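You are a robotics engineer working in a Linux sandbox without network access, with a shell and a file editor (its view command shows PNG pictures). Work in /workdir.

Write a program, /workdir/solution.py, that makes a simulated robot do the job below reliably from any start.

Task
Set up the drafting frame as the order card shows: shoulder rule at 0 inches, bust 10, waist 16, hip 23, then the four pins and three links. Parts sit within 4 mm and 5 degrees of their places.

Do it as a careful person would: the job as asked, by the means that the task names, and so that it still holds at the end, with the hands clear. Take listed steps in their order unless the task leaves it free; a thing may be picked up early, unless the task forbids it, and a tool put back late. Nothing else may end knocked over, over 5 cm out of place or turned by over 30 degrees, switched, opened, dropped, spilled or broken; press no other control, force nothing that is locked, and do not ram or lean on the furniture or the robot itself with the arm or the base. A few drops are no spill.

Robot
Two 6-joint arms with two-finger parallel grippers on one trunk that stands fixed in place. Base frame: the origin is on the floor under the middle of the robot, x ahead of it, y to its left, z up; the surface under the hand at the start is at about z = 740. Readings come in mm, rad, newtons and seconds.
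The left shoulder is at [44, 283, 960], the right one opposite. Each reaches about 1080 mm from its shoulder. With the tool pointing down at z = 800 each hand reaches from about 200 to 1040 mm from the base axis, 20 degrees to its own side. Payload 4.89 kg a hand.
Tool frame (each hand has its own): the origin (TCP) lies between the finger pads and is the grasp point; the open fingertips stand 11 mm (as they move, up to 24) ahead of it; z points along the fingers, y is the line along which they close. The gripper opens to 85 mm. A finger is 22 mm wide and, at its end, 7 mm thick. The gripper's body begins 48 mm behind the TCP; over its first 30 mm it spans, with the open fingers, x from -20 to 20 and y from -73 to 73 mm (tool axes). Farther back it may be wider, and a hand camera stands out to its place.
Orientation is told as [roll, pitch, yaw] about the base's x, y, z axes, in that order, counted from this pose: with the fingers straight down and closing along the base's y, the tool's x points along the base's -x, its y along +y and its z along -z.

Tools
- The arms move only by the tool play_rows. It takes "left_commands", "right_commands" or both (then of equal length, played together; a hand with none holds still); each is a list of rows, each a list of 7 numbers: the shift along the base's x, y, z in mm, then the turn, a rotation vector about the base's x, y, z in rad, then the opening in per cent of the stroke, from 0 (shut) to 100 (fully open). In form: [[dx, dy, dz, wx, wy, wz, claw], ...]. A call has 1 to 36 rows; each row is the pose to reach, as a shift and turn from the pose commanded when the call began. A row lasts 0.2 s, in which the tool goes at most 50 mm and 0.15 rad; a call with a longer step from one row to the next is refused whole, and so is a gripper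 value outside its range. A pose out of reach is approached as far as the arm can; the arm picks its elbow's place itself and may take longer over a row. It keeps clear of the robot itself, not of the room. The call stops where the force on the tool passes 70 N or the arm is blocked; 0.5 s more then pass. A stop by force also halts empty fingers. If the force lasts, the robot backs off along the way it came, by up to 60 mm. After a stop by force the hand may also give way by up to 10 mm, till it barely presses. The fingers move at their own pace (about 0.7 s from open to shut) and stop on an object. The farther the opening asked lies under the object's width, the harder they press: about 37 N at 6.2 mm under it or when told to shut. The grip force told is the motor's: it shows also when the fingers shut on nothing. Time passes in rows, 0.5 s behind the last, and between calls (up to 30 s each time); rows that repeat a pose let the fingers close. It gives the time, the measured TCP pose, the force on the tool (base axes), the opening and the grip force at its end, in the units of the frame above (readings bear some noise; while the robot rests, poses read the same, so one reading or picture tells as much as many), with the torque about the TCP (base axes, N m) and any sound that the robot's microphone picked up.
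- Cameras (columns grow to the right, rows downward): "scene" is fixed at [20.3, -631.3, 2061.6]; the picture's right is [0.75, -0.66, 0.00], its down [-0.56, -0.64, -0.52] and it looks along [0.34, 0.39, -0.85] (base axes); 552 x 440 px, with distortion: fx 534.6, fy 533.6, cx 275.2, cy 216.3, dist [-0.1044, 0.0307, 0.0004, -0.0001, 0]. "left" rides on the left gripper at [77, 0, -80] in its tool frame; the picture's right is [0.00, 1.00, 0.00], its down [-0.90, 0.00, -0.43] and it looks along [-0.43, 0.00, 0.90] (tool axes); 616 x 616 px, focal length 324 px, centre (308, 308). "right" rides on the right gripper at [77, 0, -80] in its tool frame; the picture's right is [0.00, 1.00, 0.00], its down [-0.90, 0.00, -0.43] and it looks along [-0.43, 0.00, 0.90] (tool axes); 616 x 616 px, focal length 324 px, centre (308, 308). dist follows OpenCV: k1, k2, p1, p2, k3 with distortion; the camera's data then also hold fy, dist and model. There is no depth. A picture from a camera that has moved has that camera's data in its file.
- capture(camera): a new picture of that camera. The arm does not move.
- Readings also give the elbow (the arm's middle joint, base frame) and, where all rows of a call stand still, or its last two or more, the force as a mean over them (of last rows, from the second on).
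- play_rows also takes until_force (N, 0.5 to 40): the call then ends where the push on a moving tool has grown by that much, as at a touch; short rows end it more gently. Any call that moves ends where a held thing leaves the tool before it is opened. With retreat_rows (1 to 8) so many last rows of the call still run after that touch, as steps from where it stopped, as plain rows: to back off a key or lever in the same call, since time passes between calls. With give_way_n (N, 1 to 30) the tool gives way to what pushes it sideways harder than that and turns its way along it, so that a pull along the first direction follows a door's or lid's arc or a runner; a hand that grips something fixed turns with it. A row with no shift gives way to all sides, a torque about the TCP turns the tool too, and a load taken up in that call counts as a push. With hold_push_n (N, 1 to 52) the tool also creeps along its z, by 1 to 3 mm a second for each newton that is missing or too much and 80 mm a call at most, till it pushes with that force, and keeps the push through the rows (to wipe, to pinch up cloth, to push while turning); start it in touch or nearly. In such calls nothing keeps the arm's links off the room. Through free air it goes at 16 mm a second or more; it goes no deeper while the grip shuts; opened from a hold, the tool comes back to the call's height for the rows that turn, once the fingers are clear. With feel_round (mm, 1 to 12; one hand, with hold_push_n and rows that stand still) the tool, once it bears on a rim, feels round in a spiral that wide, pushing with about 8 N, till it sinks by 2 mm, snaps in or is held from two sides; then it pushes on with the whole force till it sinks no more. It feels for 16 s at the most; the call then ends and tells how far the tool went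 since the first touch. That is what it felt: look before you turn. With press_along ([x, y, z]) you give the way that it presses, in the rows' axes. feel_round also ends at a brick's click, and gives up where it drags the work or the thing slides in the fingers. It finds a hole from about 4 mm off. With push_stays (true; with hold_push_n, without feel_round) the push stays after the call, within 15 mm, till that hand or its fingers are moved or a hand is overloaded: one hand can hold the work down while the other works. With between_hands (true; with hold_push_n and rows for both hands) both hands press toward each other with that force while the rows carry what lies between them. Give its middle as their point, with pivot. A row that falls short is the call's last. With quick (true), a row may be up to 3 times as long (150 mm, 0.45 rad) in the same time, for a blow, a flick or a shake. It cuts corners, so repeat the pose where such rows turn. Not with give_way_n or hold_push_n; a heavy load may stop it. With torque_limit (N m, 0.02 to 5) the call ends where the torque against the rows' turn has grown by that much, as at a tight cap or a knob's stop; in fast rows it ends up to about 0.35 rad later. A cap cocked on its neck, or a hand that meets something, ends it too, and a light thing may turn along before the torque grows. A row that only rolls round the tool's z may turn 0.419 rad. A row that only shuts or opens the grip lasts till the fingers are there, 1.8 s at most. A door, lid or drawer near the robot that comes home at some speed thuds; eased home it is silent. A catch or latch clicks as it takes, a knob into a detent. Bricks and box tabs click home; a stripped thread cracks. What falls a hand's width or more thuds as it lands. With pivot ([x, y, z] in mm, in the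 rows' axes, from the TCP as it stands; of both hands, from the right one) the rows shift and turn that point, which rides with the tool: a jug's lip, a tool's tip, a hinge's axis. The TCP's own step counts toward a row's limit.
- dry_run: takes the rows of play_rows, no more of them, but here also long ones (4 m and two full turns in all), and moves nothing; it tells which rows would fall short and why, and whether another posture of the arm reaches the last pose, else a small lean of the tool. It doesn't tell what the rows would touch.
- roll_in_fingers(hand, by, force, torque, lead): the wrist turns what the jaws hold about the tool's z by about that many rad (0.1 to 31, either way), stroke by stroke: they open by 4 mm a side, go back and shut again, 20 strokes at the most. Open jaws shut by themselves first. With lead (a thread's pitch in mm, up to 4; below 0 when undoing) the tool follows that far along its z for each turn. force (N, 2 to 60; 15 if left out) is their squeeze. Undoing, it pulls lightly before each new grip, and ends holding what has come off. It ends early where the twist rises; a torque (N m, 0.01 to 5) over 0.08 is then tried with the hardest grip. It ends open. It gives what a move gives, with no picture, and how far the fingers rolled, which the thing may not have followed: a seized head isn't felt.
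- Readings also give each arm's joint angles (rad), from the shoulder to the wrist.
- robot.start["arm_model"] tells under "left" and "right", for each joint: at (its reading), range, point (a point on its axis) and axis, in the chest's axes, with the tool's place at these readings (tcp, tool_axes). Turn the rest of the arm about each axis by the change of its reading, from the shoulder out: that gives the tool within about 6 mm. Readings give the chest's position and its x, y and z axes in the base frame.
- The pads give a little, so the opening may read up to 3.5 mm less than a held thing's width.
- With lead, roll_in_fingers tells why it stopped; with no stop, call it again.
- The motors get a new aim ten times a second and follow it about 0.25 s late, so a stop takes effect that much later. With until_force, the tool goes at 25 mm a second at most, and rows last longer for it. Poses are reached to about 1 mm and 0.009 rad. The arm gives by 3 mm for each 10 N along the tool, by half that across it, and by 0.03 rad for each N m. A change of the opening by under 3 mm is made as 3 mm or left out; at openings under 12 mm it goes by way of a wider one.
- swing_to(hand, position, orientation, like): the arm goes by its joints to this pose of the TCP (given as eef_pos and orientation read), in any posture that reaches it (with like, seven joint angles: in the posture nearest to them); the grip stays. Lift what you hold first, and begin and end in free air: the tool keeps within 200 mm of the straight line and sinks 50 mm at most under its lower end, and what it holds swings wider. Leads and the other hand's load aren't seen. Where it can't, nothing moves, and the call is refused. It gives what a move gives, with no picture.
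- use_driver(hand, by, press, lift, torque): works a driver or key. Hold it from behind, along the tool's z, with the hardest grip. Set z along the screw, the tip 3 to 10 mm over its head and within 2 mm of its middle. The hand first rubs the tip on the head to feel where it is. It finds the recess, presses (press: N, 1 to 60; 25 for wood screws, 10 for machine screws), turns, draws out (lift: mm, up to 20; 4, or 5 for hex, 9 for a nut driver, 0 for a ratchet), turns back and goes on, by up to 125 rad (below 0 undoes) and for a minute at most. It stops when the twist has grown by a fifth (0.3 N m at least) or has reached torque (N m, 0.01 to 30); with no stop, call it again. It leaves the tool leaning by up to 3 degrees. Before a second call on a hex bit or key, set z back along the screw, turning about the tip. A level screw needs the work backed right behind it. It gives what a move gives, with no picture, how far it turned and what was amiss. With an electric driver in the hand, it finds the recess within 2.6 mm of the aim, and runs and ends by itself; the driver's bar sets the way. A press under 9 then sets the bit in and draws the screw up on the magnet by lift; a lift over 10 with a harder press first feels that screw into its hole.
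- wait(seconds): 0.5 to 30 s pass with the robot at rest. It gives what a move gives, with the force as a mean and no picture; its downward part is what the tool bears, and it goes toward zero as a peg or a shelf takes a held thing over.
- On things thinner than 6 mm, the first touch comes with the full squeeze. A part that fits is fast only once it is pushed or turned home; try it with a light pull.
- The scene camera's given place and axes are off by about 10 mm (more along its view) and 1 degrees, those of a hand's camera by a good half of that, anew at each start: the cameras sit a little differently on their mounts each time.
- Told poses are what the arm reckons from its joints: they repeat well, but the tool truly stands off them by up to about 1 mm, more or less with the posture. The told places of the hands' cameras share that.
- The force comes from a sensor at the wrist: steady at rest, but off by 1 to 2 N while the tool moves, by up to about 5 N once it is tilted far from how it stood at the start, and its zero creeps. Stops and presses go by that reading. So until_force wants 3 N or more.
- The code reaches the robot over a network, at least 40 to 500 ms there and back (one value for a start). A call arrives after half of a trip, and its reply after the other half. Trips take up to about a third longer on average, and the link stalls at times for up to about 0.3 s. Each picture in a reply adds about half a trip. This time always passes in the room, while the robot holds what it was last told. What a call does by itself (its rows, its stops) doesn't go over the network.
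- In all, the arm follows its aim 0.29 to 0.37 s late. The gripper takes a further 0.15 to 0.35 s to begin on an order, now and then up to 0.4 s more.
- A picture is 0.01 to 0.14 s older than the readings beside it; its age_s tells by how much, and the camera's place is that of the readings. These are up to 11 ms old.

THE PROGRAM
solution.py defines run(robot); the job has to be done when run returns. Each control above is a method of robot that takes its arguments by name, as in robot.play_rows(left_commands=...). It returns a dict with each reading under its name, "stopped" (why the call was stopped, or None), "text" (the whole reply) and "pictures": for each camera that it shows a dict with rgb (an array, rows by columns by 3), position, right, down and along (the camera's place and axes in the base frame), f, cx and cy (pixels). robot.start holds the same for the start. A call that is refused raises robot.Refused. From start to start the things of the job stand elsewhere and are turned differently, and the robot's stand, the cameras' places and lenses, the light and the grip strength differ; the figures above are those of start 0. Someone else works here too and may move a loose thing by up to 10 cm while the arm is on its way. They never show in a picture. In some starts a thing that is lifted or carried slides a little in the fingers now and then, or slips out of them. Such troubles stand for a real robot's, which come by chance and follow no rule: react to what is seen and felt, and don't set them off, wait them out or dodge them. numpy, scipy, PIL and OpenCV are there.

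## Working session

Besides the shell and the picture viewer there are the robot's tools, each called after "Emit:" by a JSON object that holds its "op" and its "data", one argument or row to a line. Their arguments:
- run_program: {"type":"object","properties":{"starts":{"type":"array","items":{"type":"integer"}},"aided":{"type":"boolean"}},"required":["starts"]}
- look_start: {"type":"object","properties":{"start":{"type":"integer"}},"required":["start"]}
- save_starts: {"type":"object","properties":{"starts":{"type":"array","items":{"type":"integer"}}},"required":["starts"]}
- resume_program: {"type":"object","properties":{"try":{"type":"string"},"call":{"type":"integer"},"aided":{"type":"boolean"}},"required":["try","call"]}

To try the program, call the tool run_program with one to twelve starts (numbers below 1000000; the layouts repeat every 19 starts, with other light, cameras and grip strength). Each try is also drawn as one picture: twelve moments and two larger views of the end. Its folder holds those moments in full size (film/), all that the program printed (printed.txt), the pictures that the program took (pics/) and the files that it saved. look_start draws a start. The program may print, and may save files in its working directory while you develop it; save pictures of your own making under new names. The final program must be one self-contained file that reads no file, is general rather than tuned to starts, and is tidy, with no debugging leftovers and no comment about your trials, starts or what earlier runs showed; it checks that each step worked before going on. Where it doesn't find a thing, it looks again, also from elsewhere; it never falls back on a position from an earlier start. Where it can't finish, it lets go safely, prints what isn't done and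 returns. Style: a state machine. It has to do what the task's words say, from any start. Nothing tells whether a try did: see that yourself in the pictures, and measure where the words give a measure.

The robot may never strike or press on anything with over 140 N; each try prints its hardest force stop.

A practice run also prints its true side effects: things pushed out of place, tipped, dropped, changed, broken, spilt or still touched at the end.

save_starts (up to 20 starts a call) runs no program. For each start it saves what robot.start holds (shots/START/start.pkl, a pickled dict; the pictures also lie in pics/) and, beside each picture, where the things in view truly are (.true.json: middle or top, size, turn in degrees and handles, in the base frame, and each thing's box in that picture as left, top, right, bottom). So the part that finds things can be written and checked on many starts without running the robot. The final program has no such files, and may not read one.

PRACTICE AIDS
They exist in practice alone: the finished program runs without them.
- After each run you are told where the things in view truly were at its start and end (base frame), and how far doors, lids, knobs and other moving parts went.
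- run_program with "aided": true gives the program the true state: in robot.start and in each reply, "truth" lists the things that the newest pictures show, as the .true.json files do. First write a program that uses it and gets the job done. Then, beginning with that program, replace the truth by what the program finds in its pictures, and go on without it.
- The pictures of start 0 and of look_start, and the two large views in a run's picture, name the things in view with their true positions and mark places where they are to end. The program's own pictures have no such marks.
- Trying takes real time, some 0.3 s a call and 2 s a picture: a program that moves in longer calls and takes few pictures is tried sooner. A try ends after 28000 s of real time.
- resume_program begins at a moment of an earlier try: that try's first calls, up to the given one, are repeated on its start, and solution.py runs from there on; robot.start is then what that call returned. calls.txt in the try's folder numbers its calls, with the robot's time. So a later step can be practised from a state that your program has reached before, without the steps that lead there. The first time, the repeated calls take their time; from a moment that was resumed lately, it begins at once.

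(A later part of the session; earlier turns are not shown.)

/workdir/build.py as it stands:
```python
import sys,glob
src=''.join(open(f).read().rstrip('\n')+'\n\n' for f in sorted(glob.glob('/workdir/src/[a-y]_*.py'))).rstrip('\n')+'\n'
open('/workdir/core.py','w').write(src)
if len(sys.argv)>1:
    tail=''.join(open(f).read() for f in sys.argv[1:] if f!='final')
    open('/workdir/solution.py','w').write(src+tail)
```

```bash
cd /workdir && ls && wc -l src/*.py && cat src/f_job.py
```

```text
all_truth.txt
base.py
build.py
core.py
crop.py
dev.py
ln.sh
log.sh
m1.py
m2.py
m3.py
m4.py
m5.py
m6.py
m7.py
m8.py
mis.sh
mkres.py
mont.py
off.py
pics
proto.py
runs
shots
show.py
solution.py
src
start0
stress.py
sub.py
t1.py
t10.py
t11.py
t12.py
t13.py
t14.py
t15.py
t16.py
t17.py
t18.py
t19.py
t2.py
t20.py
t21.py
t22.py
t23.py
t24.py
t25.py
t26.py
t3.py
t30.py
t31.py
t32.py
t33.py
t34.py
t4.py
t5.py
t6.py
t7.py
t8.py
t9.py
tmp
   216 src/a_geometry.py
   586 src/b_vision.py
   167 src/c_arm.py
   311 src/d_bench.py
   353 src/e_plan.py
   577 src/f_job.py
  2210 total

# ------------------------------------------------------------------ the job

class State(Enum):
    SURVEY = auto()
    CALIBRATE = auto()
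    CHOOSE = auto()
    FIND = auto()
    PLAN = auto()
    NUDGE = auto()
    APPROACH = auto()
    GRASP = auto()
    CARRY = auto()
    ALIGN = auto()
    LOWER = auto()
    RELEASE = auto()
    VERIFY = auto()
    STRAIGHTEN = auto()
    INSPECT = auto()
    RECOVER = auto()
    FINISH = auto()


class Mishap(Exception):
    """A step did not go as it should."""


class Step:
    """One line of the order card.  A pin's step takes whichever pin is best to get."""

    def __init__(self, name, kind, rules, part, site):
        self.name, self.kind, self.rules, self.part, self.site = f"{name} {kind}", kind, rules, part, site
        self.done = False
        self.mishaps = 0


# The views from which a camera is calibrated: range, yaw, lean and roll.
CALIBRATION_VIEWS = ((190, -1.3, 0.3, 0.0), (190, -0.5, 0.2, -0.3), (230, 0.0, 0.45, 0.0), (140, 0.0, 0.0, 0.0),
                     (190, 0.0, 0.1, 0.0), (260, 0.6, 0.3, 0.3), (190, 1.3, 0.3, 0.0))
# How far to one side a part is aimed in each try to put it in.
SIDESTEPS = (0.0, 0.0, 1.6, -1.6, 3.0, -3.0)
MOST_MISHAPS = 18
MOST_FUMBLES = 3
MOST_PINCHES = 4
MOST_SKEW = 2.2
HOVER = 6.0


class Job:
    def __init__(self, robot):
        self.robot = robot
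        self.troubles = (Mishap, robot.Refused, np.linalg.LinAlgError, cv2.error)
        self.bench = Bench()
        self.arms = {side: Arm(robot, side) for side in ("right", "left")}
        self.planner = Planner(self.bench, self.arms)
        self.arm = self.arms["left"]
        self.steps = [Step(name, "rule", {name}, rule, functools.partial(self.rule_site, name))
                      for name, rule in self.bench.rules.items()]
        self.steps += [Step(name, "pin", {name}, None, functools.partial(self.pin_site, name))
                       for name in self.bench.rules]
        self.steps += [Step(name, "link", set(ends[:2]), self.bench.links[name],
                            functools.partial(self.link_site, *ends)) for name, *ends in LINK_ORDER]
        self.step = self.part = self.move = self.held = self.target = self.last_seen = None
        self.final = self.inspected = False
        self.shunned, self.nudged, self.doubts = [], [], []
        self.pinches = dict.fromkeys(self.bench.rules, 0)
        self.tries = self.fumbles = self.other_mishaps = 0

    def run(self):
        state = State.SURVEY
        while state:
            try:
                state = getattr(self, state.name.lower())()
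            except self.troubles as trouble:
                print(f"{self.step.name if self.step else state.name.lower()}: {trouble}")
                state = State.RECOVER

    # Where the parts belong

    def rule_site(self, name):
        within = shift(STUD_X[0] - RULE_STUD_HOLES[0], station_y(RULE_INCHES[name]), RULE_SIZE[2] / 2)
        return Site(self.bench.board.pose @ within, self.bench.board, STUD_HEIGHT)

    def pin_site(self, name):
        rule = self.bench.rules[name]
        return Site(rule.pose @ shift(PIN_PLACES[name], 0, RULE_SIZE[2] / 2 + PIN_COLLAR),
                    rule, PIN_SHORT - PIN_COLLAR)

    def link_site(self, first, second, layer):
        start, end = (place_of(self.pin_site(name).pose) for name in (first, second))
        pose = shift(*(start + end) / 2) @ spin("z", np.arctan2(*(end - start)[1::-1]))
        return Site(raised(pose, PIN_COLLAR + (layer + 0.5) * LINK_HEIGHT), None,
                    PIN_LONG - PIN_COLLAR - layer * LINK_HEIGHT)

    def skew(self, name):
        """How far the play on the studs has let a rule's pin hole swing aside."""
        rule = self.bench.rules[name]
        if not rule.placed:
            return 0.0
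        return abs(moved(inverse(self.rule_site(name).pose) @ rule.pose, (PIN_PLACES[name], 0, 0))[1])

    def rule_to_straighten(self):
        return next((name for name, count in self.pinches.items()
                     if count < MOST_PINCHES and self.skew(name) > MOST_SKEW), None)

    # Moving and looking

    def check(self, stopped):
        if stopped:
            raise Mishap(stopped)

    def travel(self, goal):
        carried = (self.part, self.held) if self.held is not None else ()
        way = self.planner.route(self.arm, goal, *carried)
        if way is None:
            raise Mishap("no free way")
        self.check(self.arm.follow(way, *((28.0, 0.1) if carried else ())))

    def descend(self, tool):
        """Feel the way in with open fingers, from a pose behind that of the grip."""
        arm = self.arm
        self.check(arm.go(tool @ shift(z=-38)))
        if arm.feel(tool, 6):
            if distance(arm.pose(), tool) > 3:
                raise Mishap("the fingers met something on the way down")
            arm.go(placed_at(tool, place_of(arm.pose())) @ shift(z=-1))

    def park(self):
        self.travel(placed_at(DOWN, self.arm.base + (300, 220 * self.arm.sign, 20)))

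    def use(self, arm):
        """Change arms.  They measure a little differently, so all poses go along with the board's."""
        change = np.eye(4)
        if arm is not self.arm:
            self.park()
            self.arm = arm
            if arm.board is not None:
                change = arm.board @ inverse(self.bench.board.pose)
                for thing in self.bench.things():
                    thing.pose = None if thing.pose is None else change @ thing.pose
        return change

    def look_at(self, target, range_, *angles):
        """A list with the view of a target, or an empty one where the arm cannot get there."""
        pose = self.arm.view_pose(np.asarray(target), range_, *angles)
        if pose is None or self.planner.route(self.arm, pose) is None:
            return []
        self.arm.opening = FULL_GAP
        self.travel(pose)
        return [self.arm.look()]

    def look_across(self, target):
        """A slanting view of a target, at right angles to the hand's present one."""
        yaw = self.arm.yaw_and_tilt(self.arm.pose())[0]
        outward = np.arctan2(*(target - self.arm.base)[1::-1])
        return self.look_at(target, 190, yaw + np.pi / 2 * (1 if yaw < outward else -1), 12 * DEGREE)

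    def views_of(self, spot):
        """Views of a place from two sides, taken by the nearer arm."""
        self.use(max(self.arms.values(), key=lambda arm: 150 * (arm is self.arm)
                     - np.linalg.norm(arm.base[:2] - spot[:2])))
        spot = np.array([*spot[:2], self.bench.table() + 15])
        return [view for way in (1, -1) for view in self.look_at(spot + way * np.array([-65, 55, 0]), 270)]

    # Measuring

    def measure_held(self, view, needed):
        """Find how the part sits between the fingers; it may have slid or turned on the pads.

        One picture tells little of depth.  So a rule or link is taken to keep its depth, and a pin
        that is carried upright to slide mostly downward, unless the part has clearly turned.
        """
        if not -4.5 < self.arm.gap() - self.move.grip.width < 2:
            raise Mishap("the part is not between the fingers")
        tool, part = self.arm.pose(), self.part
        guess = tool @ self.held
        if part.kind == "pin":
            aside = np.cross(tool[:3, 1], place_of(guess) - view.eye)
            x, _, z = (aside * (1, 1, 8 if self.move.grip.for_fitting else 1)) @ tool[:3, :3]
            pivot = placed_at(tool @ spin("y", np.arctan2(-z, x)), place_of(guess))
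            kept, loose = (2, 0.5, 0.03, 0.005, 0.004, 0.005), (4, 0.5, 0.4, 0.005, 0.15, 0.005)
            slides, turns, margin = (0, -4, 4), (0, -0.3, 0.3, -0.6, 0.6), 0.15
        else:
            pivot = tool @ shift(z=fingertip(self.move.grip.width) - 4)
            kept, loose = (3, 0.5, 0.3, 0.01, 0.02, 0.01), (5, 0.5, 2, 0.02, 0.05, 0.01)
            slides, turns, margin = range(-18, 19, 6), (0, -0.1, 0.1, -0.2, 0.2), 0.18
        blockers, evidence = self.bench.blockers([part]), part.shape.evidence
        best = fit(part.shape, [view], guess, kept, 3, blockers, pivot)
        for doubtful, spread, angles, gain in ((0.8, kept, [0], 0.08), (0.62, loose, turns, margin)):
            if evidence(best) < doubtful:
                other = max((fit(part.shape, [view], pivot @ shift(x) @ spin("y", turn) @ inverse(pivot) @ guess,
                                 spread, 4, blockers, pivot) for x in slides for turn in angles), key=evidence)
                if evidence(other) > evidence(best) + gain and distance(other.pose, guess) < 24:
                    best = other
        if evidence(best) > 0.8 * part.shape.enough:
            self.held = inverse(tool) @ best.pose
        elif needed and self.move.site.entry:
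            raise Mishap("the part cannot be made out in the hand")

    def site_in(self, views, pose):
        """A site's pose put right by where the views show the thing that it lies on."""
        site, part = self.move.site, self.part
        if not site.entry:
            return pose
        points = moved(pose, key_points(part))
        point = points[np.argmin(np.linalg.norm(points - views[0].eye, axis=1))]
        anchor = site.anchor or min(self.bench.rules.values(),
                                    key=lambda rule: abs(moved(inverse(rule.pose), point)[1]))
        blockers = self.bench.part_boxes([anchor, part])
        blockers += part.shape.boxes(pose if self.held is None else self.arm.pose() @ self.held)
        found = fit(anchor.shape, views, anchor.pose, (2, 2, 0.7, 0.003, 0.003, 0.006), 6, blockers,
                    pivot=placed_at(anchor.pose, point))
        if found.seen() < 25 or found.support() < 0.4:
            raise Mishap(f"the {anchor.name} is not where it was")
        change = found.pose @ inverse(anchor.pose)
        if part.kind == "rule":
            return levelled(change @ pose)
        return shift(*(moved(change, point) - point)) @ pose

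    def note_skew(self, name, views):
        """Take note of how a rule is turned on its studs, if the views show that."""
        rule, middle = self.bench.rules[name], shift(np.mean(RULE_STUD_HOLES))
        studs = self.rule_site(name).pose @ middle
        found = self.bench.refit(rule, views, rule.pose, (1, 1, 0.7, 0.003, 0.003, 0.02), 7, pivot=studs)
        if found.seen() > 60 and found.support() > 0.5:
            x, y, _ = moved(inverse(studs) @ found.pose, (PIN_PLACES[name], 0, 0))
            rule.pose = studs @ spin("z", np.arctan2(y, x)) @ inverse(middle)
            for step in self.steps:
                if step.done and step.kind != "rule" and name in step.rules:
                    step.part.pose = step.site().pose

    def is_seated(self, part, views, goal):
        """Whether a part fits the views on its seat, and no better above it."""
        evidence, aside = part.shape.evidence, 0.5 if part.kind == "pin" else 2.0
        down, *others = (self.bench.refit(part, views, raised(goal, height),
                                          (aside, aside, rise, rise / 150, rise / 100, 0.01), 4)
                         for height, rise in ((0, 0.1), (0, 3.0), (9, 3.0)))
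        other = max(others, key=evidence)
        found = other if evidence(other) > evidence(down) + 0.06 else down
        beside, above = misfit(part, found.pose, goal)
        return evidence(found) > (0.55 if part.kind == "pin" else 0.45) and beside < 2.5 and abs(above) < 4.5

    def tool_at_target(self):
        """The tool's pose that puts the part on its target, as it now sits in the fingers."""
        tool, grip = self.target @ inverse(self.held), self.move.grip
        if not self.planner.can_put(self.arm, self.part, raised(tool, grip.short), grip.width):
            raise Mishap("it sits too much askew in the fingers")
        return tool

    def sidestep(self, pose):
        """The aim of the present try: aside from a pose in the way that the pictures tell least about."""
        side, tool = SIDESTEPS[self.tries], self.arm.pose()
        if self.part.kind == "link":
            near, far = key_points(self.part)
            return pose @ shift(near[0]) @ spin("z", side / (far[0] - near[0])) @ shift(-near[0])
        return shift(*(0.8 * side * unit(tool[:3, 0] * (1, 1, 0)))) @ pose

    # The states

    def survey(self):
        """Find the board roughly, by its cloth."""
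        views = [View(self.robot.start["pictures"][side], FULL_GAP) for side in self.arms]
        self.use(self.arms["right"])
        for x, y in ((700, 0), (620, -250), (620, 200), (800, -100)):
            views += self.look_at((x, y, NOMINAL_TABLE), 430, 0.0, 0.0)
            self.bench.board.pose = self.bench.spot_cloth(views)
            if self.bench.board.pose is not None:
                return State.CALIBRATE
        raise Mishap("the board was not found")

    def calibrate(self):
        """Find how each hand's camera sits, and where that arm sees the board."""
        waiting = [arm for arm in self.arms.values() if arm.board is None]
        if not waiting:
            return State.CHOOSE
        self.use(waiting[0])
        arm, board = self.arm, self.bench.board.pose
        spot = moved(board, (10 + 15 * self.other_mishaps, 140 * arm.sign, 0))
        views = [view for angles in CALIBRATION_VIEWS for view in self.look_at(spot, *angles)]
        arm.correction, spot[2], error = calibrate(views, spot)
        if error > 0.8:
            raise Mishap("the camera could not be calibrated")
        views += self.look_at(moved(board, (-110, 240 * arm.sign, 0)), 200)
        arm.board = self.bench.find_board(views, placed_at(board, (*place_of(board)[:2], spot[2])))
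        if arm.board is None:
            raise Mishap("the board's scale was not found")
        self.bench.board.pose = arm.board
        return State.CALIBRATE

    def choose(self):
        """Take up the next line of the order card; the frame is inspected before and after the links."""
        self.step = self.part = self.move = self.last_seen = None
        self.shunned, self.nudged, self.fumbles = [], [], 0
        waiting = [step for step in self.steps if not step.done]
        if self.rule_to_straighten():
            return State.STRAIGHTEN
        if not self.inspected and len(waiting) in (0, len(LINK_ORDER)):
            return State.INSPECT
        if not waiting:
            return State.FINISH
        self.step, self.inspected = waiting[0], False
        return State.PLAN if self.candidates() else State.FIND

    def candidates(self):
        parts = self.bench.pins if self.step.kind == "pin" else [self.step.part]
        return [part for part in parts if part.pose is not None and not part.placed]

    def find(self):
        """Look where the part was last seen, then where such parts lie, then all over the table."""
        board = self.bench.board.pose
        home = moved(board, (0, 480, 0) if self.step.kind == "rule" else (-20, -490, 0))
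        first = home if self.last_seen is None else self.last_seen
        others = [moved(board, (x, y, 0)) for x in (-140, 90) for y in range(-750, 751, 250)]
        others.sort(key=lambda spot: np.linalg.norm(spot - first))
        for spot in [first] + [home] * (first is not home) + others:
            views = self.views_of(spot)
            if views:
                self.bench.update_slabs(views, spot)
                if self.step.kind == "pin":
                    self.bench.update_pins(views, spot)
            if self.candidates():
                return State.PLAN
        self.step.mishaps += MOST_MISHAPS // 3
        self.bench.empty_places = []
        raise Mishap("it was not found")

    def plan(self):
        """Choose the part, the arm, the grip, and the place to bring it to; or else nudge the part."""
        goal = self.step.site()
        parts = sorted(self.candidates(), key=lambda part: -abs(part.pose[2, 2]))
        plans = []
        for part in parts:
            if not plans or abs(part.pose[2, 2]) > 0.7:
                plans += [(move, part) for move in [self.planner.plan(part, goal, self.shunned)] if move]
        self.move, self.part = min(plans, key=lambda plan: plan[0].cost + 0.5 * (plan[0].arm is not self.arm),
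                                   default=(None, parts[-1 - self.step.mishaps % len(parts)]))
        self.last_seen = place_of(self.part.pose)
        if (self.move is None or self.fumbles >= MOST_FUMBLES) and self.bench.lies_free(self.part):
            return State.NUDGE
        if self.move is None:
            raise Mishap("there is no way to take it to its place")
        self.final = self.move.site is goal
        change = self.use(self.move.arm)
        self.move = self.move._replace(pick=change @ self.move.pick, place=change @ self.move.place)
        return State.APPROACH

    def nudge(self):
        """Push or drag a part into the open with shut fingers, then look for it anew."""
        self.move, self.fumbles = None, 0
        nudge = self.planner.nudge(self.part, self.nudged)
        if nudge is None:
            raise Mishap("the fingers cannot get at it")
        arm, way, self.last_seen = nudge
        self.nudged.append(self.last_seen)
        change = self.use(arm)
        way = [change @ tool for tool in way]
        arm.opening = 0.0
        self.travel(raised(way[0], 45))
        self.check(arm.go(raised(way[0], 16)))
        dragged = self.part.kind != "pin"
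        if arm.feel(raised(way[0], -4 * dragged), 4):
            rise = arm.commanded()[2, 3] - way[0][2, 3] + (-2.5 if dragged else 1.0)
            way = [raised(tool, rise) for tool in way]
        arm.follow(way, 5.0, 0.03, until_force=15)
        arm.go(raised(arm.commanded(), 45), speed=15)
        self.part.pose = self.part = None
        self.step.mishaps += 1
        return State.FIND

    def approach(self):
        """Come close, and see whether the part is still there."""
        arm, part, grip = self.arm, self.part, self.move.grip
        arm.opening = grip.gap
        self.travel(self.move.pick @ grip.pose @ shift(z=-48))
        found = self.bench.refit_at_rest(part, [arm.look()], part.pose, 5)
        if part.shape.evidence(found) < part.shape.enough:
            self.bench.empty_places.append(place_of(part.pose))
            raise Mishap("it is no longer where it was")
        change = found.pose @ inverse(part.pose)
        far = distance(found.pose, part.pose) > 3
        part.pose = found.pose
        if far:
            return State.PLAN
        self.move = self.move._replace(pick=change @ self.move.pick)
        return State.GRASP

    def grasp(self):
        arm, part, grip = self.arm, self.part, self.move.grip
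        self.fumbles += 1
        self.descend(self.move.pick @ grip.pose)
        arm.set_gap(0)
        if arm.gap() < 1.5:
            self.bench.empty_places.append(place_of(part.pose))
        if not -4.5 < arm.gap() - grip.width < 2:
            raise Mishap("the fingers did not close on it")
        self.held, part.pose = inverse(arm.pose()) @ self.move.pick, None
        self.held[1, 3] = inverse(grip.pose)[1, 3]
        self.check(arm.go(raised(arm.commanded(), 26), speed=8))
        self.measure_held(arm.look(), needed=part.kind != "pin")
        self.tries = self.fumbles = 0
        return State.CARRY

    def carry(self):
        self.target = self.move.place
        self.travel(raised(self.tool_at_target(), self.move.site.entry + HOVER + 4))
        return State.ALIGN

    def align(self):
        """Bring the part over its site, going by pictures that show both."""
        arm, site = self.arm, self.move.site
        for look in range(5):
            view = arm.look()
            self.measure_held(view, needed=True)
            self.target = self.sidestep(self.site_in([view], self.move.place))
            hover = raised(self.target, site.entry + HOVER)
            beside, above = misfit(self.part, arm.pose() @ self.held, hover)
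            tilt = np.linalg.norm(turn_between(arm.pose() @ self.held, hover))
            if not site.entry or (beside < 0.6 + 0.15 * look and abs(above) < 5 and tilt < 0.03):
                return State.LOWER
            self.check(arm.settle(raised(self.tool_at_target(), site.entry + HOVER),
                                  moved(self.held, key_points(self.part)), 0.5))
        raise Mishap("it could not be brought over its place")

    def lower(self):
        """Lower the part until it bears, and see how deep it has gone.

        A pin that has missed stands on the rim of its hole, which tells how far it is from the camera.
        """
        arm, site = self.arm, self.move.site
        height = (arm.pose() @ self.held)[2, 3] - self.target[2, 3]
        start = arm.commanded()
        arm.go(raised(start, -height - 2), speed=2.5, until_force=6)
        view = arm.look()
        self.measure_held(view, needed=False)
        beside, above = misfit(self.part, arm.pose() @ self.held, self.target)
        allowed = (0.3 + 0.05 * self.tries) * site.entry + 0.5 * self.move.grip.short
        if not site.entry or (above < allowed and beside < 3.5):
            return State.RELEASE
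        if self.part.kind == "pin" and abs(above - site.entry) < 4:
            self.held = inverse(arm.pose()) @ along_sight(view, arm.pose() @ self.held, site.entry - above)
        self.tries += 1
        arm.go(start, speed=8)
        if self.tries == len(SIDESTEPS):
            raise Mishap("it does not go in")
        return State.ALIGN

    def release(self):
        """Stop pressing, so that the fingers drag nothing along, then open and draw back."""
        arm = self.arm
        self.part.pose, self.held = arm.pose() @ self.held, None
        self.last_seen = place_of(self.part.pose)
        arm.go(raised(arm.commanded(), max(arm.pose()[2, 3] - arm.commanded()[2, 3], 0) + 1.2))
        arm.set_gap(self.move.grip.gap)
        arm.go(raised(arm.commanded(), 50), speed=15)
        return State.VERIFY

    def verify(self):
        """See that the part lies on its site; in doubt, look from a second side."""
        part, views = self.part, [self.arm.look()]
        if not self.move.site.entry:
            found = self.bench.refit_at_rest(part, views, part.pose, 5)
            if part.shape.evidence(found) < part.shape.enough:
                raise Mishap("it does not lie where it was put")
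            part.pose = found.pose
            return State.PLAN
        seat = self.move.place
        if not self.is_seated(part, views, self.site_in(views, seat)):
            views += self.look_across(place_of(seat))
            if not self.is_seated(part, views, self.site_in(views, seat)):
                raise Mishap("it is not seated")
        part.pose = seat
        if not self.final:
            return State.PLAN
        self.step.part, self.step.done, part.placed = part, True, True
        for name in self.step.rules:
            self.note_skew(name, views)
        return State.CHOOSE

    def straighten(self):
        """Close the fingers round a rule that has swung on its studs, which pushes it back into line."""
        name = self.rule_to_straighten()
        self.pinches[name] += 1
        pinch = self.planner.pinch(self.bench.rules[name], self.rule_site(name).pose, name)
        if pinch is None:
            raise Mishap(f"the {name} rule cannot be reached")
        arm, grip = pinch
        self.use(arm)
        tool = self.rule_site(name).pose @ grip.pose
        arm.opening = grip.gap
        self.travel(tool @ shift(z=-48))
        self.descend(tool)
        arm.set_gap(grip.width - 3)
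        arm.set_gap(grip.gap)
        arm.go(raised(arm.commanded(), 50), speed=15)
        self.note_skew(name, [arm.look()])
        return State.CHOOSE

    def inspect(self):
        """Look over the frame.  A part that is amiss is put in anew, unless another one lies on it."""
        self.inspected, self.doubts = True, []
        amiss = []
        for side in (self.arm.sign, -self.arm.sign):
            views = self.views_of(moved(self.bench.board.pose, (70, 165 * side, 0)))
            for step in self.steps:
                if not (views and step.done and side * moved(inverse(self.bench.board.pose),
                                                             place_of(step.part.pose))[1] > 0):
                    continue
                if step.kind == "rule":
                    self.note_skew(*step.rules, views)
                if not (step.kind == "pin" and self.bears_others(step)
                        or self.is_seated(step.part, views, step.part.pose)
                        or self.is_seated(step.part, self.look_across(place_of(step.part.pose))
                                          + views, step.part.pose)):
                    amiss.append(step)
        for step in sorted(amiss, key=self.steps.index, reverse=True):
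            step.mishaps += 1
            if self.bears_others(step) or step.mishaps > MOST_MISHAPS:
                self.doubts.append(f"the {step.name} may not be seated")
            else:
                step.done, step.part.placed, step.part.pose = False, False, None
        return State.CHOOSE

    def bears_others(self, step):
        return any(other.done and other.rules & step.rules for other in self.steps[self.steps.index(step) + 1:])

    def recover(self):
        """After a mishap: get the hand free and empty, and look for the part anew."""
        try:
            self.free_hand()
        except self.troubles as trouble:
            print(f"recover: {trouble}")
        self.held = None
        if self.step is None:
            self.other_mishaps += 1
            if self.other_mishaps > MOST_MISHAPS // 2:
                return State.FINISH
            return State.SURVEY if self.bench.board.pose is None else State.CALIBRATE
        if self.move is not None:
            self.shunned.append((self.move.arm.side, self.move.grip.pose))
        if self.part is not None:
            self.part.pose = None
        self.part = self.move = None
        self.step.mishaps += 1
        return State.FINISH if self.step.mishaps > MOST_MISHAPS else State.FIND

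    def free_hand(self):
        """Put a held part back where it was taken, or else down where it is; then open and rise."""
        arm = self.arm
        if self.held is not None and arm.gap() > 1.5:
            tool = self.move.pick @ self.move.grip.pose
            sunk = (moved(self.move.pick, outline_points(self.part))[:, 2].min()
                    - moved(tool @ self.held, outline_points(self.part))[:, 2].min())
            way = self.planner.route(arm, raised(tool, 24 + max(sunk, 0)), self.part, self.held)
            if way:
                arm.follow(way, 28.0, 0.1)
            if arm.gap() > 1.5:
                arm.go(raised(arm.commanded(), -100), speed=4, until_force=5)
                arm.go(raised(arm.commanded(), 1.2))
        if self.held is not None:
            self.last_seen = place_of(arm.pose() @ self.held)
        if arm.opening < arm.gap() + 2:
            arm.set_gap(min(max(arm.gap(), LINK_WIDTH) + 10, FULL_GAP))
        arm.go(raised(arm.commanded(), max(self.bench.table() + 110 - arm.commanded()[2, 3], 1)), speed=15)

    def finish(self):
        """Take the hand away and tell what is left undone."""
        try:
            self.park()
        except self.troubles as trouble:
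            print(f"The arm stays where it is: {trouble}")
        left = [step.name for step in self.steps if not step.done] + self.doubts
        left += [f"the {name} rule lies askew" for name in self.bench.rules if self.skew(name) > 4]
        print("Not done: " + ", ".join(left) if left else "The drafting frame is set up.")


def run(robot):
    Job(robot).run()
```

Emit:
{"op": "resume_program", "data": {
  "try": "011_start20",
  "call": 84,
  "aided": true
}}

```text
start 20: the program ran to its end; ended at 1947 s after 964 calls; force stops 1, the hardest at 70 N; side effects: none; picture: runs/014_start20/film.png
truly, at the start (base frame, mm): drafting board middle [671.0, 61.0, 754.0], turned -89.0 degrees; white shoulder rule middle [668.0, 502.0, 757.0], turned -90.0 degrees; width pin middle [528.0, -457.0, 768.0], turned 91.0 degrees; yellow bust rule middle [661.0, 661.0, 755.0], turned 74.0 degrees; width pin middle [624.0, -539.0, 748.0], turned 7.0 degrees; green waist rule middle [668.0, 440.0, 757.0], turned -90.0 degrees; width pin middle [802.0, -574.0, 761.0], turned 76.0 degrees; blue hip rule middle [668.0, 564.0, 757.0], turned -90.0 degrees; width pin middle [708.0, -454.0, 768.0], turned 91.0 degrees; long link middle [646.0, -309.0, 760.0], turned 1.0 degrees; short link middle [659.0, -370.0, 760.0], turned 180.0 degrees; medium link middle [648.0, -409.0, 760.0], turned 1.0 degrees; link board middle [647.0, -387.0, 748.0], turned -89.0 degrees
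truly, at the end (base frame, mm): drafting board middle [671.0, 61.0, 754.0], turned -89.0 degrees; white shoulder rule middle [674.0, 353.0, 759.0], turned -89.0 degrees; width pin middle [836.0, -233.0, 776.0], turned 102.0 degrees; yellow bust rule middle [678.0, 99.0, 759.0], turned -89.0 degrees; width pin middle [756.0, -47.0, 776.0], turned -61.0 degrees; green waist rule middle [680.0, -50.0, 759.0], turned -88.0 degrees; blue hip rule middle [684.0, -233.0, 759.0], turned -90.0 degrees; short link middle [762.0, 35.0, 780.0], turned -122.0 degrees; medium link middle [774.0, -127.0, 774.0], turned -60.0 degrees; rule board middle [668.0, 540.0, 746.0], turned -91.0 degrees; link board middle [647.0, -387.0, 748.0], turned -89.0 degrees
nudge: waist rule left tip [128.  -2.   5.] by [-21. 114.   0.] [669.1 388.2 759.4] r[ 0. 
nudge: waist rule left tip [-129.    3.    4.] by [-60.  -0.   0.] [669.5 401.8 755.1] r[-
nudge: waist rule left tip [-129.    2.    3.] by [-110.   -1.    0.] [611.  400.6 754. ] 
nudge: waist rule left tip [-129.    2.    3.] by [110.   1.   0.] [533.8 400.5 753.5] r[-
nudge: waist rule left tip [-129.    2.    4.] by [110.   1.   0.] [560.8 402.2 753.4] r[-
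nudge: waist rule left tip [-129.    2.    4.] by [-60.  -0.   0.] [556.9 403.9 752.8] r[-
nudge: waist rule left tip [-129.    2.    3.] by [60.  0.  0.] [531.8 404.5 752.5] r[-27.
nudge: waist rule left tip [-129.    1.    3.] by [110.   1.   0.] [563.3 403.5 753. ] r[-
nudge: waist rule left tip [-129.    3.    3.] by [60. -0.  0.] [568.2 405.  753.1] r[-26.
nudge: waist rule left tip [-129.    3.    4.] by [-60.   0.   0.] [564.7 405.1 753. ] r[-
nudge: waist rule left tip [-129.    2.    3.] by [60. -0.  0.] [527.7 405.2 752. ] r[-25.
nudge: waist rule left tip [-129.    2.    3.] by [60.  0.  0.] [557.9 404.9 752.7] r[-24.
nudge: waist rule left tip [-129.    2.    3.] by [110.   0.   0.] [558.8 404.8 752.6] r[-
shoulder pin: it is no longer where it was
shoulder pin: it is no longer where it was
hip pin: it was not found
medium link: it is not seated
medium link: it is not seated
medium link: it is not seated
medium link: (right hand): the held thing left the tool
medium link: it could not be brought over its place
medium link: the waist rule is not where it was
medium link: the waist rule is not where it was
medium link: it is no longer where it was
medium link: the waist rule is not where it was
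medium link: the waist rule is not where it was
medium link: (left hand): the held thing left the tool
medium link: it is no longer where it was
medium link: the waist rule is not where it was
nudge: medium link None [ 454.8 -266.1  758. ] r[116.9   3.8  92. ] 0.0s
medium link: the fingers cannot get at it
medium link: the waist rule is not where it was
medium link: it does not go in
medium link: the waist rule is not where it was
medium link: it is no longer where it was
Not done: medium link, short link, the hip rule may not be seated, the waist rule may not
```

View /workdir/runs/014_start20/film.png

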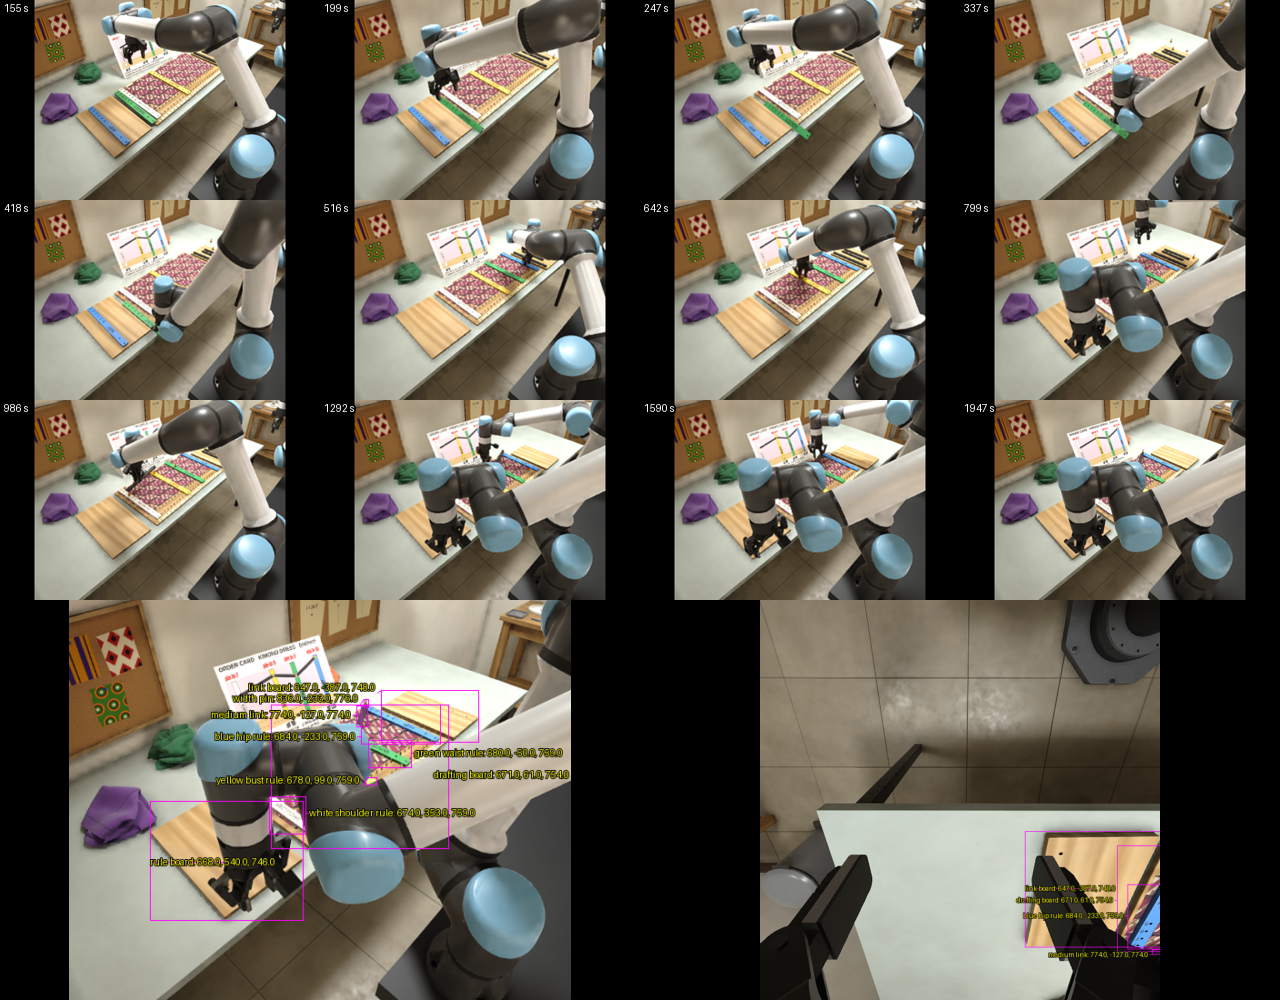

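```bash
cd /workdir && cat mis.sh ln.sh mkres.py; ./mis.sh 014 | head -70; cat dev.py
```

```text
#!/bin/bash
# mis.sh run : mishaps, plans and retries
for d in runs/$1*; do [ -f $d/log.txt ] && cp $d/log.txt $d/printed.txt; echo "== $d"; grep -nE "^[a-z][a-z ]*: |^STRAIGHTEN|^Not done|^The |Traceback|Error|TOUCH|force on the tool" $d/printed.txt | awk '!(/force on the tool changed/ && /until_force/) || /gap 20.0/ && 0 || !/err \[[^]]* [0-5]\.[0-9]?\]/' | sed 's/stopped in row \([0-9]*\) ([a-z]* hand): the force on the tool changed[^=]*t=/TOUCH\1 t=/; s/  */ /g' | cut -c1-${W:-170} | uniq -f1 | head -${N:-30}; done
#!/bin/bash
# ln.sh run from to (line numbers)
f=$(ls -d runs/$1*|head -1)/printed.txt
sed -n "$2,$3p" $f | grep -vE "play n=[0-9]*  -> None|^ +(board|rule tray|link tray|(long|medium|short) link) \[" | sed 's/stopped in row \([0-9]*\) ([a-z]* hand): the force on the tool changed[^=]*t=/TOUCH\1 t=/; s/  */ /g; s/\[ /[/g; s/TRUE/T/; s/-0\. /0 /g; s/\. / /g; s/\.\]/]/g; s/\.0,/,/g; s/\.0\]/]/g' | cut -c1-${W:-200}
# mkres.py RUN_startN view [extra.py] : dev solution that resumes with the state at that view; prints the call number
import sys,glob,pickle,base64,subprocess,re,numpy as np
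run=sorted(glob.glob('runs/%s*'%sys.argv[1]))[0]; n=int(sys.argv[2]); start=re.search(r'start(\d+)',run).group(1)
D={}
for k in range(n,0,-1):
    d=pickle.load(open('%s/v%03d.pkl'%(run,k),'rb'))
    if k==n: last=d
    D.setdefault(d['side'],(d['corr'].tolist(),d['things'][0][1].tolist()))
    if len(D)==2: break
S=pickle.load(open('shots/%s/start.pkl'%start,'rb'))
state=dict(arms=D,side=last['side'],things=[(a,None if b is None else b.tolist(),c) for a,b,c in last['things']],
           start={k:S[k] for k in ('arm_model','chest position')})
import json
js=json.dumps(state,default=lambda o:np.asarray(o).tolist())
tail='''
import json
STATE=json.loads(%r)
_Job=Job
class Job(_Job):
    def __init__(self, robot):
        for k, x in STATE['start'].items(): robot.start.setdefault(k, x)
        super().__init__(robot)
        for side, (c, b) in STATE['arms'].items():
            a = self.arms[side]; a.correction, a.board = np.array(c), np.array(b); a.opening = a.gap()
        self.arm = self.arms[STATE['side']]
        named = {t.name: t for t in self.bench.things()}
        for name, pose, placed in STATE['things']:
            if name == 'pin':
                if pose is None: continue
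                t = Thing('pin', 'pin', PIN); self.bench.pins.append(t)
            else: t = named[name]
            t.pose, t.placed = None if pose is None else np.array(pose), placed
        for s in self.steps:
            if s.kind == 'pin':
                if all(r.placed for r in self.bench.rules.values()):
                    s.part = next((p for p in self.bench.pins if p.placed and distance(p.pose, s.site().pose) < 8), None)
            s.done = bool(s.part and s.part.placed)
    def survey(self): return State.CHOOSE
'''%js
open('tmp/res_tail.py','w').write(tail)
subprocess.run(['python3','build.py','dev.py','tmp/res_tail.py']+sys.argv[3:])
caps=[l.split()[0] for l in open(run+'/calls.txt') if 'capture' in l]
print(run,'call',caps[n-1])
== runs/014_start20
11:nudge: waist rule left tip [128. -2. 5.] by [-21. 114. 0.] [669.1 388.2 759.4] r[ 0. -0. -1.] 0.0s
26:nudge: waist rule left tip [-129. 3. 4.] by [-60. -0. 0.] [669.5 401.8 755.1] r[-34.9 -0.2 0.2] 0.0s
41:nudge: waist rule left tip [-129. 2. 3.] by [-110. -1. 0.] [611. 400.6 754. ] r[-37.1 -0.5 0.6] 0.0s
44: play n=6 {'until_force': 4} -> TOUCH6 t=214 tcp [482.9 402.9 784.9] err [0.5 0.6 8.4] [ 1. 0. -5.] F [0.1 0. 0.7] gap 0.0
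56:nudge: waist rule left tip [-129. 2. 3.] by [110. 1. 0.] [533.8 400.5 753.5] r[-36.2 -0.3 0.5] 0.0s
60: play n=24 {'until_force': 15} -> stopped in row 13 (left hand): the force on the tool passed its limit at 70 N (the readings are from after the stop); the commanded p
71:nudge: waist rule left tip [-129. 2. 4.] by [110. 1. 0.] [560.8 402.2 753.4] r[-28.9 -0.3 0.4] 0.0s
74: play n=6 {'until_force': 4} -> TOUCH6 t=259 tcp [432. 403.2 784.2] err [-0.3 -0.5 7.4] [ 5. -2. -7.] F [0.8 0.5 0.3] gap 0.0
86:nudge: waist rule left tip [-129. 2. 4.] by [-60. -0. 0.] [556.9 403.9 752.8] r[-26.1 -0.3 0. ] 0.0s
89: play n=6 {'until_force': 4} -> TOUCH6 t=278 tcp [428.3 406.5 782.6] err [-0.1 0.5 6.4] [ 2. -0. -5.] F [ 0.2 -0.2 -0.3] gap 0.0
101:nudge: waist rule left tip [-129. 2. 3.] by [60. 0. 0.] [531.8 404.5 752.5] r[-27.1 -0.6 0.2] 0.0s
116:nudge: waist rule left tip [-129. 1. 3.] by [110. 1. 0.] [563.3 403.5 753. ] r[-27.9 -0.5 0.4] 0.0s
119: play n=6 {'until_force': 4} -> TOUCH6 t=321 tcp [433.6 405.2 783.4] err [-1.1 0.3 7.3] [ 2. 0. -7.] F [0.4 0.2 0.3] gap 0.0
132:nudge: waist rule left tip [-129. 3. 3.] by [60. -0. 0.] [568.2 405. 753.1] r[-26. -0.6 -0.2] 0.0s
135: play n=6 {'until_force': 4} -> TOUCH6 t=340 tcp [438.9 407. 782.6] err [-0.9 -0.7 6.7] [ 2. -0. -5.] F [0.9 0.5 1. ] gap 0.0
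148:nudge: waist rule left tip [-129. 3. 4.] by [-60. 0. 0.] [564.7 405.1 753. ] r[-24.7 -0.4 -0.2] 0.0s
151: play n=6 {'until_force': 4} -> TOUCH6 t=358 tcp [435.2 407. 782.8] err [-1. -0.7 6.3] [ 5. -2. -5.] F [ 0.4 -0.1 1. ] gap 0.0
164:nudge: waist rule left tip [-129. 2. 3.] by [60. -0. 0.] [527.7 405.2 752. ] r[-25.4 -0.7 -0. ] 0.0s
167: play n=6 {'until_force': 4} -> TOUCH6 t=376 tcp [398.4 407. 780.6] err [-0.8 -0.3 6.1] [ 4. -0. -3.] F [0.9 0.6 0.2] gap 0.0
179:nudge: waist rule left tip [-129. 2. 3.] by [60. 0. 0.] [557.9 404.9 752.7] r[-24.9 -0.5 0.1] 0.0s
182: play n=6 {'until_force': 4} -> TOUCH6 t=397 tcp [427.8 406.5 782.3] err [-1.6 -0.4 6.5] [ 5. -2. -5.] F [0.7 0.7 1.1] gap 0.0
194:nudge: waist rule left tip [-129. 2. 3.] by [110. 0. 0.] [558.8 404.8 752.6] r[-25.5 -0.5 0.1] 0.0s
197: play n=6 {'until_force': 4} -> TOUCH6 t=416 tcp [429.2 405.6 773.1] err [-1. -1.1 -2.6] [ 0. 2. -6.] F [0.9 0. 1.1] gap 0.0
338:shoulder pin: it is no longer where it was
462:STRAIGHTEN t=660
532: play n=9 {'until_force': 6} -> TOUCH9 t=738 tcp [ 667.3 -459.8 777.9] err [-0.2 -0.3 5. ] [-2. 0. -3.] F [ 2.1 -0.3 1.6] gap 15.5
736:hip pin: it was not found
939: play n=14 {'until_force': 6} -> TOUCH12 t=1032 tcp [ 788.1 -126.6 810.1] err [ 0.5 0.3 11. ] [-14. -8. 2.] F [0.6 0.1 2. ] gap 19.9
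955: play n=14 {'until_force': 6} -> TOUCH10 t=1040 tcp [ 788.6 -128.1 813.2] err [ 0.6 0.1 13.9] [-6. 1. -2.] F [ 0.1 -0.4 0.5] gap 19.9
991:medium link: it is not seated


# ======================= DEV HOOKS
import pickle, time, os, traceback
np.set_printoptions(suppress=True, linewidth=220, precision=2)
def pp(p): return 'None' if p is None else '%s r%s' % (np.round(p[:3,3],1), np.round(Rotation.from_matrix(p[:3,:3]).as_euler('xyz',degrees=True),1))
DEV = dict(n=0, truth=None, fits=[], job=None, stop=None)
_look = Arm.look
def look(self):
    robot = self.robot
    class R:
        def capture(s, camera):
            r = robot.capture(camera=camera); DEV['truth'] = r.get('truth'); DEV['pic'] = r['pictures'][camera]; return r
    self.robot = R()
    try: v = _look(self)
    finally: self.robot = robot
    DEV['n'] += 1; v.n = DEV['n']; job = DEV['job']
    pic = {k: x for k, x in DEV['pic'].items() if k != 'rgb'}
    pic['jpg'] = cv2.imencode('.png', DEV['pic']['rgb'])[1]
    pickle.dump(dict(pic=pic, told=v.told, corr=self.correction, gap=v.gap, tool=self.pose(), truth=DEV['truth'], side=self.side, state=DEV.get('state'),
                     step=job.step and job.step.name, held=job.held, part=job.part and job.part.name, target=job.target,
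                     things=[(t.name, t.pose, t.placed) for t in job.bench.things()]), open('v%03d.pkl' % v.n, 'wb'))
    print('   [view %d %s]' % (v.n, self.side))
    return v
Arm.look = look
_play = Arm.play
def play(self, poses, **o):
    r = _play(self, poses, **o)
    e = inverse(self.commanded()) @ self.pose()
    if r or o or DEV.get('state') in ('ALIGN', 'LOWER', 'GRASP', 'PRESS', 'NUDGE'):
        print('    play n=%d %s -> %s t=%.0f tcp %s err %s %s F %s gap %.1f' % (len(poses), o or '', r, self.reading['t'], np.round(place_of(self.pose()), 1), np.round(place_of(self.pose()) - place_of(poses[-1]), 1),
              np.round(1000 * turn_between(poses[-1], self.pose())), np.array(self.reading[self.side + '_contact_force']), self.gap()))
    return r
Arm.play = play
def fs(F): return ' '.join('%s:%d/%.2f' % (n, F.seen(n), F.support(n)) for n in np.unique(F.names))
_fit = fit
def fit(shape, views, *a, **k):
    F = _fit(shape, views, *a, **k); DEV['fits'].append((shape, views, F)); return F
def truth_of(name, near):
    key = {'pin': 'width pin', 'board': 'drafting board', 'rule tray': 'rule board', 'link tray': 'link board'}.get(name, name)
    c = [t for t in DEV['truth'] or [] if key in t['name']]
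    if not c or near is None: return ''
    t = min(c, key=lambda t: np.linalg.norm(np.array(t['centre']) - near[:3, 3]))
    return 'TRUE %s turn %s tilt %s' % (t['centre'], t.get('yaw'), t.get('tilt'))
def wrap(cls, name, after):
    f = getattr(cls, name)
    def g(self, *a, **k):
        DEV['fits'] = []; t = time.process_time(); r = 'EXC'
        try:
            r = f(self, *a, **k); return r
        finally:
            try: after(self, r, time.process_time() - t, *a)
            except Exception: traceback.print_exc()
    setattr(cls, name, g)
def best(): return DEV['fits'][0][2]
wrap(Job, 'measure_held', lambda s, r, t, v, *a: print('    held', r or '', pp(inverse(s.move.grip.pose) @ inverse(s.held) if 0 else s.move.grip.pose @ s.held), '| world', pp(s.arm.pose() @ s.held), '|', DEV['fits'] and fs(best()), DEV['fits'] and '%d/%.2f' % (len(DEV['fits']), max(s.part.shape.evidence(x[2]) for x in DEV['fits'])), truth_of(s.part.name, s.arm.pose() @ s.held)))
wrap(Job, 'site_in', lambda s, r, t, v, p: DEV['fits'] and print('    site', 'EXC' if isinstance(r, str) else pp(inverse(p) @ r), fs(best())))
_misfit = misfit
def misfit(part, a, b):
    r = _misfit(part, a, b); print('    misfit', np.round(r, 2), pp(inverse(b) @ a)); return r
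wrap(Job, 'note_skew', lambda s, r, t, n, v: print('    skew', n, '%.1f' % s.skew(n)))
def upd(s, r, t, *a):
    print('    update %.1fs' % t)
    for x in s.things():
        if x.pose is not None and not x.placed and x.kind != 'fixture': print('      ', x.name, pp(x.pose), x.pose[:3, 2] if x.kind == 'pin' else '', truth_of(x.name, x.pose))
wrap(Bench, 'update_slabs', upd); wrap(Bench, 'update_pins', upd)
wrap(Planner, 'plan', lambda s, r, t, part, *a: print('    plan %.1fs' % t, part.name, r if r is None or isinstance(r, str) else 'cost %.1f %s grip %s gap %d pick %s place %s entry %s' % (r.cost, r.arm.side, pp(r.grip.pose), r.grip.gap, pp(r.pick), pp(r.place), r.site.entry)))
wrap(Planner, 'nudge', lambda s, r, t, part, *a: print('nudge: %s' % part.name, r if r is None or isinstance(r, str) else '%s tip %s by %s' % (r[0].side, np.round(place_of(r[1][0]) - place_of(part.pose) - (0, 0, 23.7)), np.round(place_of(r[1][-1]) - place_of(r[1][0]))), pp(part.pose), '%.1fs' % t))
_calibrate = calibrate
def calibrate(v, s):
    r = _calibrate(v, s); print('    calib', len(v), pp(r[0]), r[1:]); return r
wrap(Bench, 'find_board', lambda s, r, t, *a: print('    board', pp(r), truth_of('board', r)))
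_refit = Bench.refit
def refit(self, part, views, *a, **k):
    F = _refit(self, part, views, *a, **k)
    if DEV.get('state') in ('APPROACH', 'VERIFY', 'INSPECT', 'STRAIGHTEN'): print('    refit', part.name, pp(F.pose), fs(F), truth_of(part.name, F.pose))
    return F
Bench.refit = refit
for st in State:
    if hasattr(Job, st.name.lower()):
        def mk(st, f):
            def g(self):
                DEV['state'] = st.name
                print('%s %s t=%.0f' % (st.name, self.step.name if self.step and st is not State.CHOOSE else '', self.arm.reading['t']))
                return f(self)
            return g
        setattr(Job, st.name.lower(), mk(st, getattr(Job, st.name.lower())))
def run(robot):
    import contextlib, re
    t = time.time()
    with open('log.txt', 'w', buffering=1) as f, contextlib.redirect_stdout(f):
        DEV['job'] = job = Job(robot)
        try: job.run()
        except Exception: print(traceback.format_exc())
        print('real', time.time() - t, 'cpu', time.process_time())
    for line in open('log.txt'):
        if re.match(r'[a-z][a-z ]*: |Not done|The |Traceback|\w*Error', line): print(re.sub(r'stopped in row \d+ |; the commanded.*', '', line.strip())[:90])
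```

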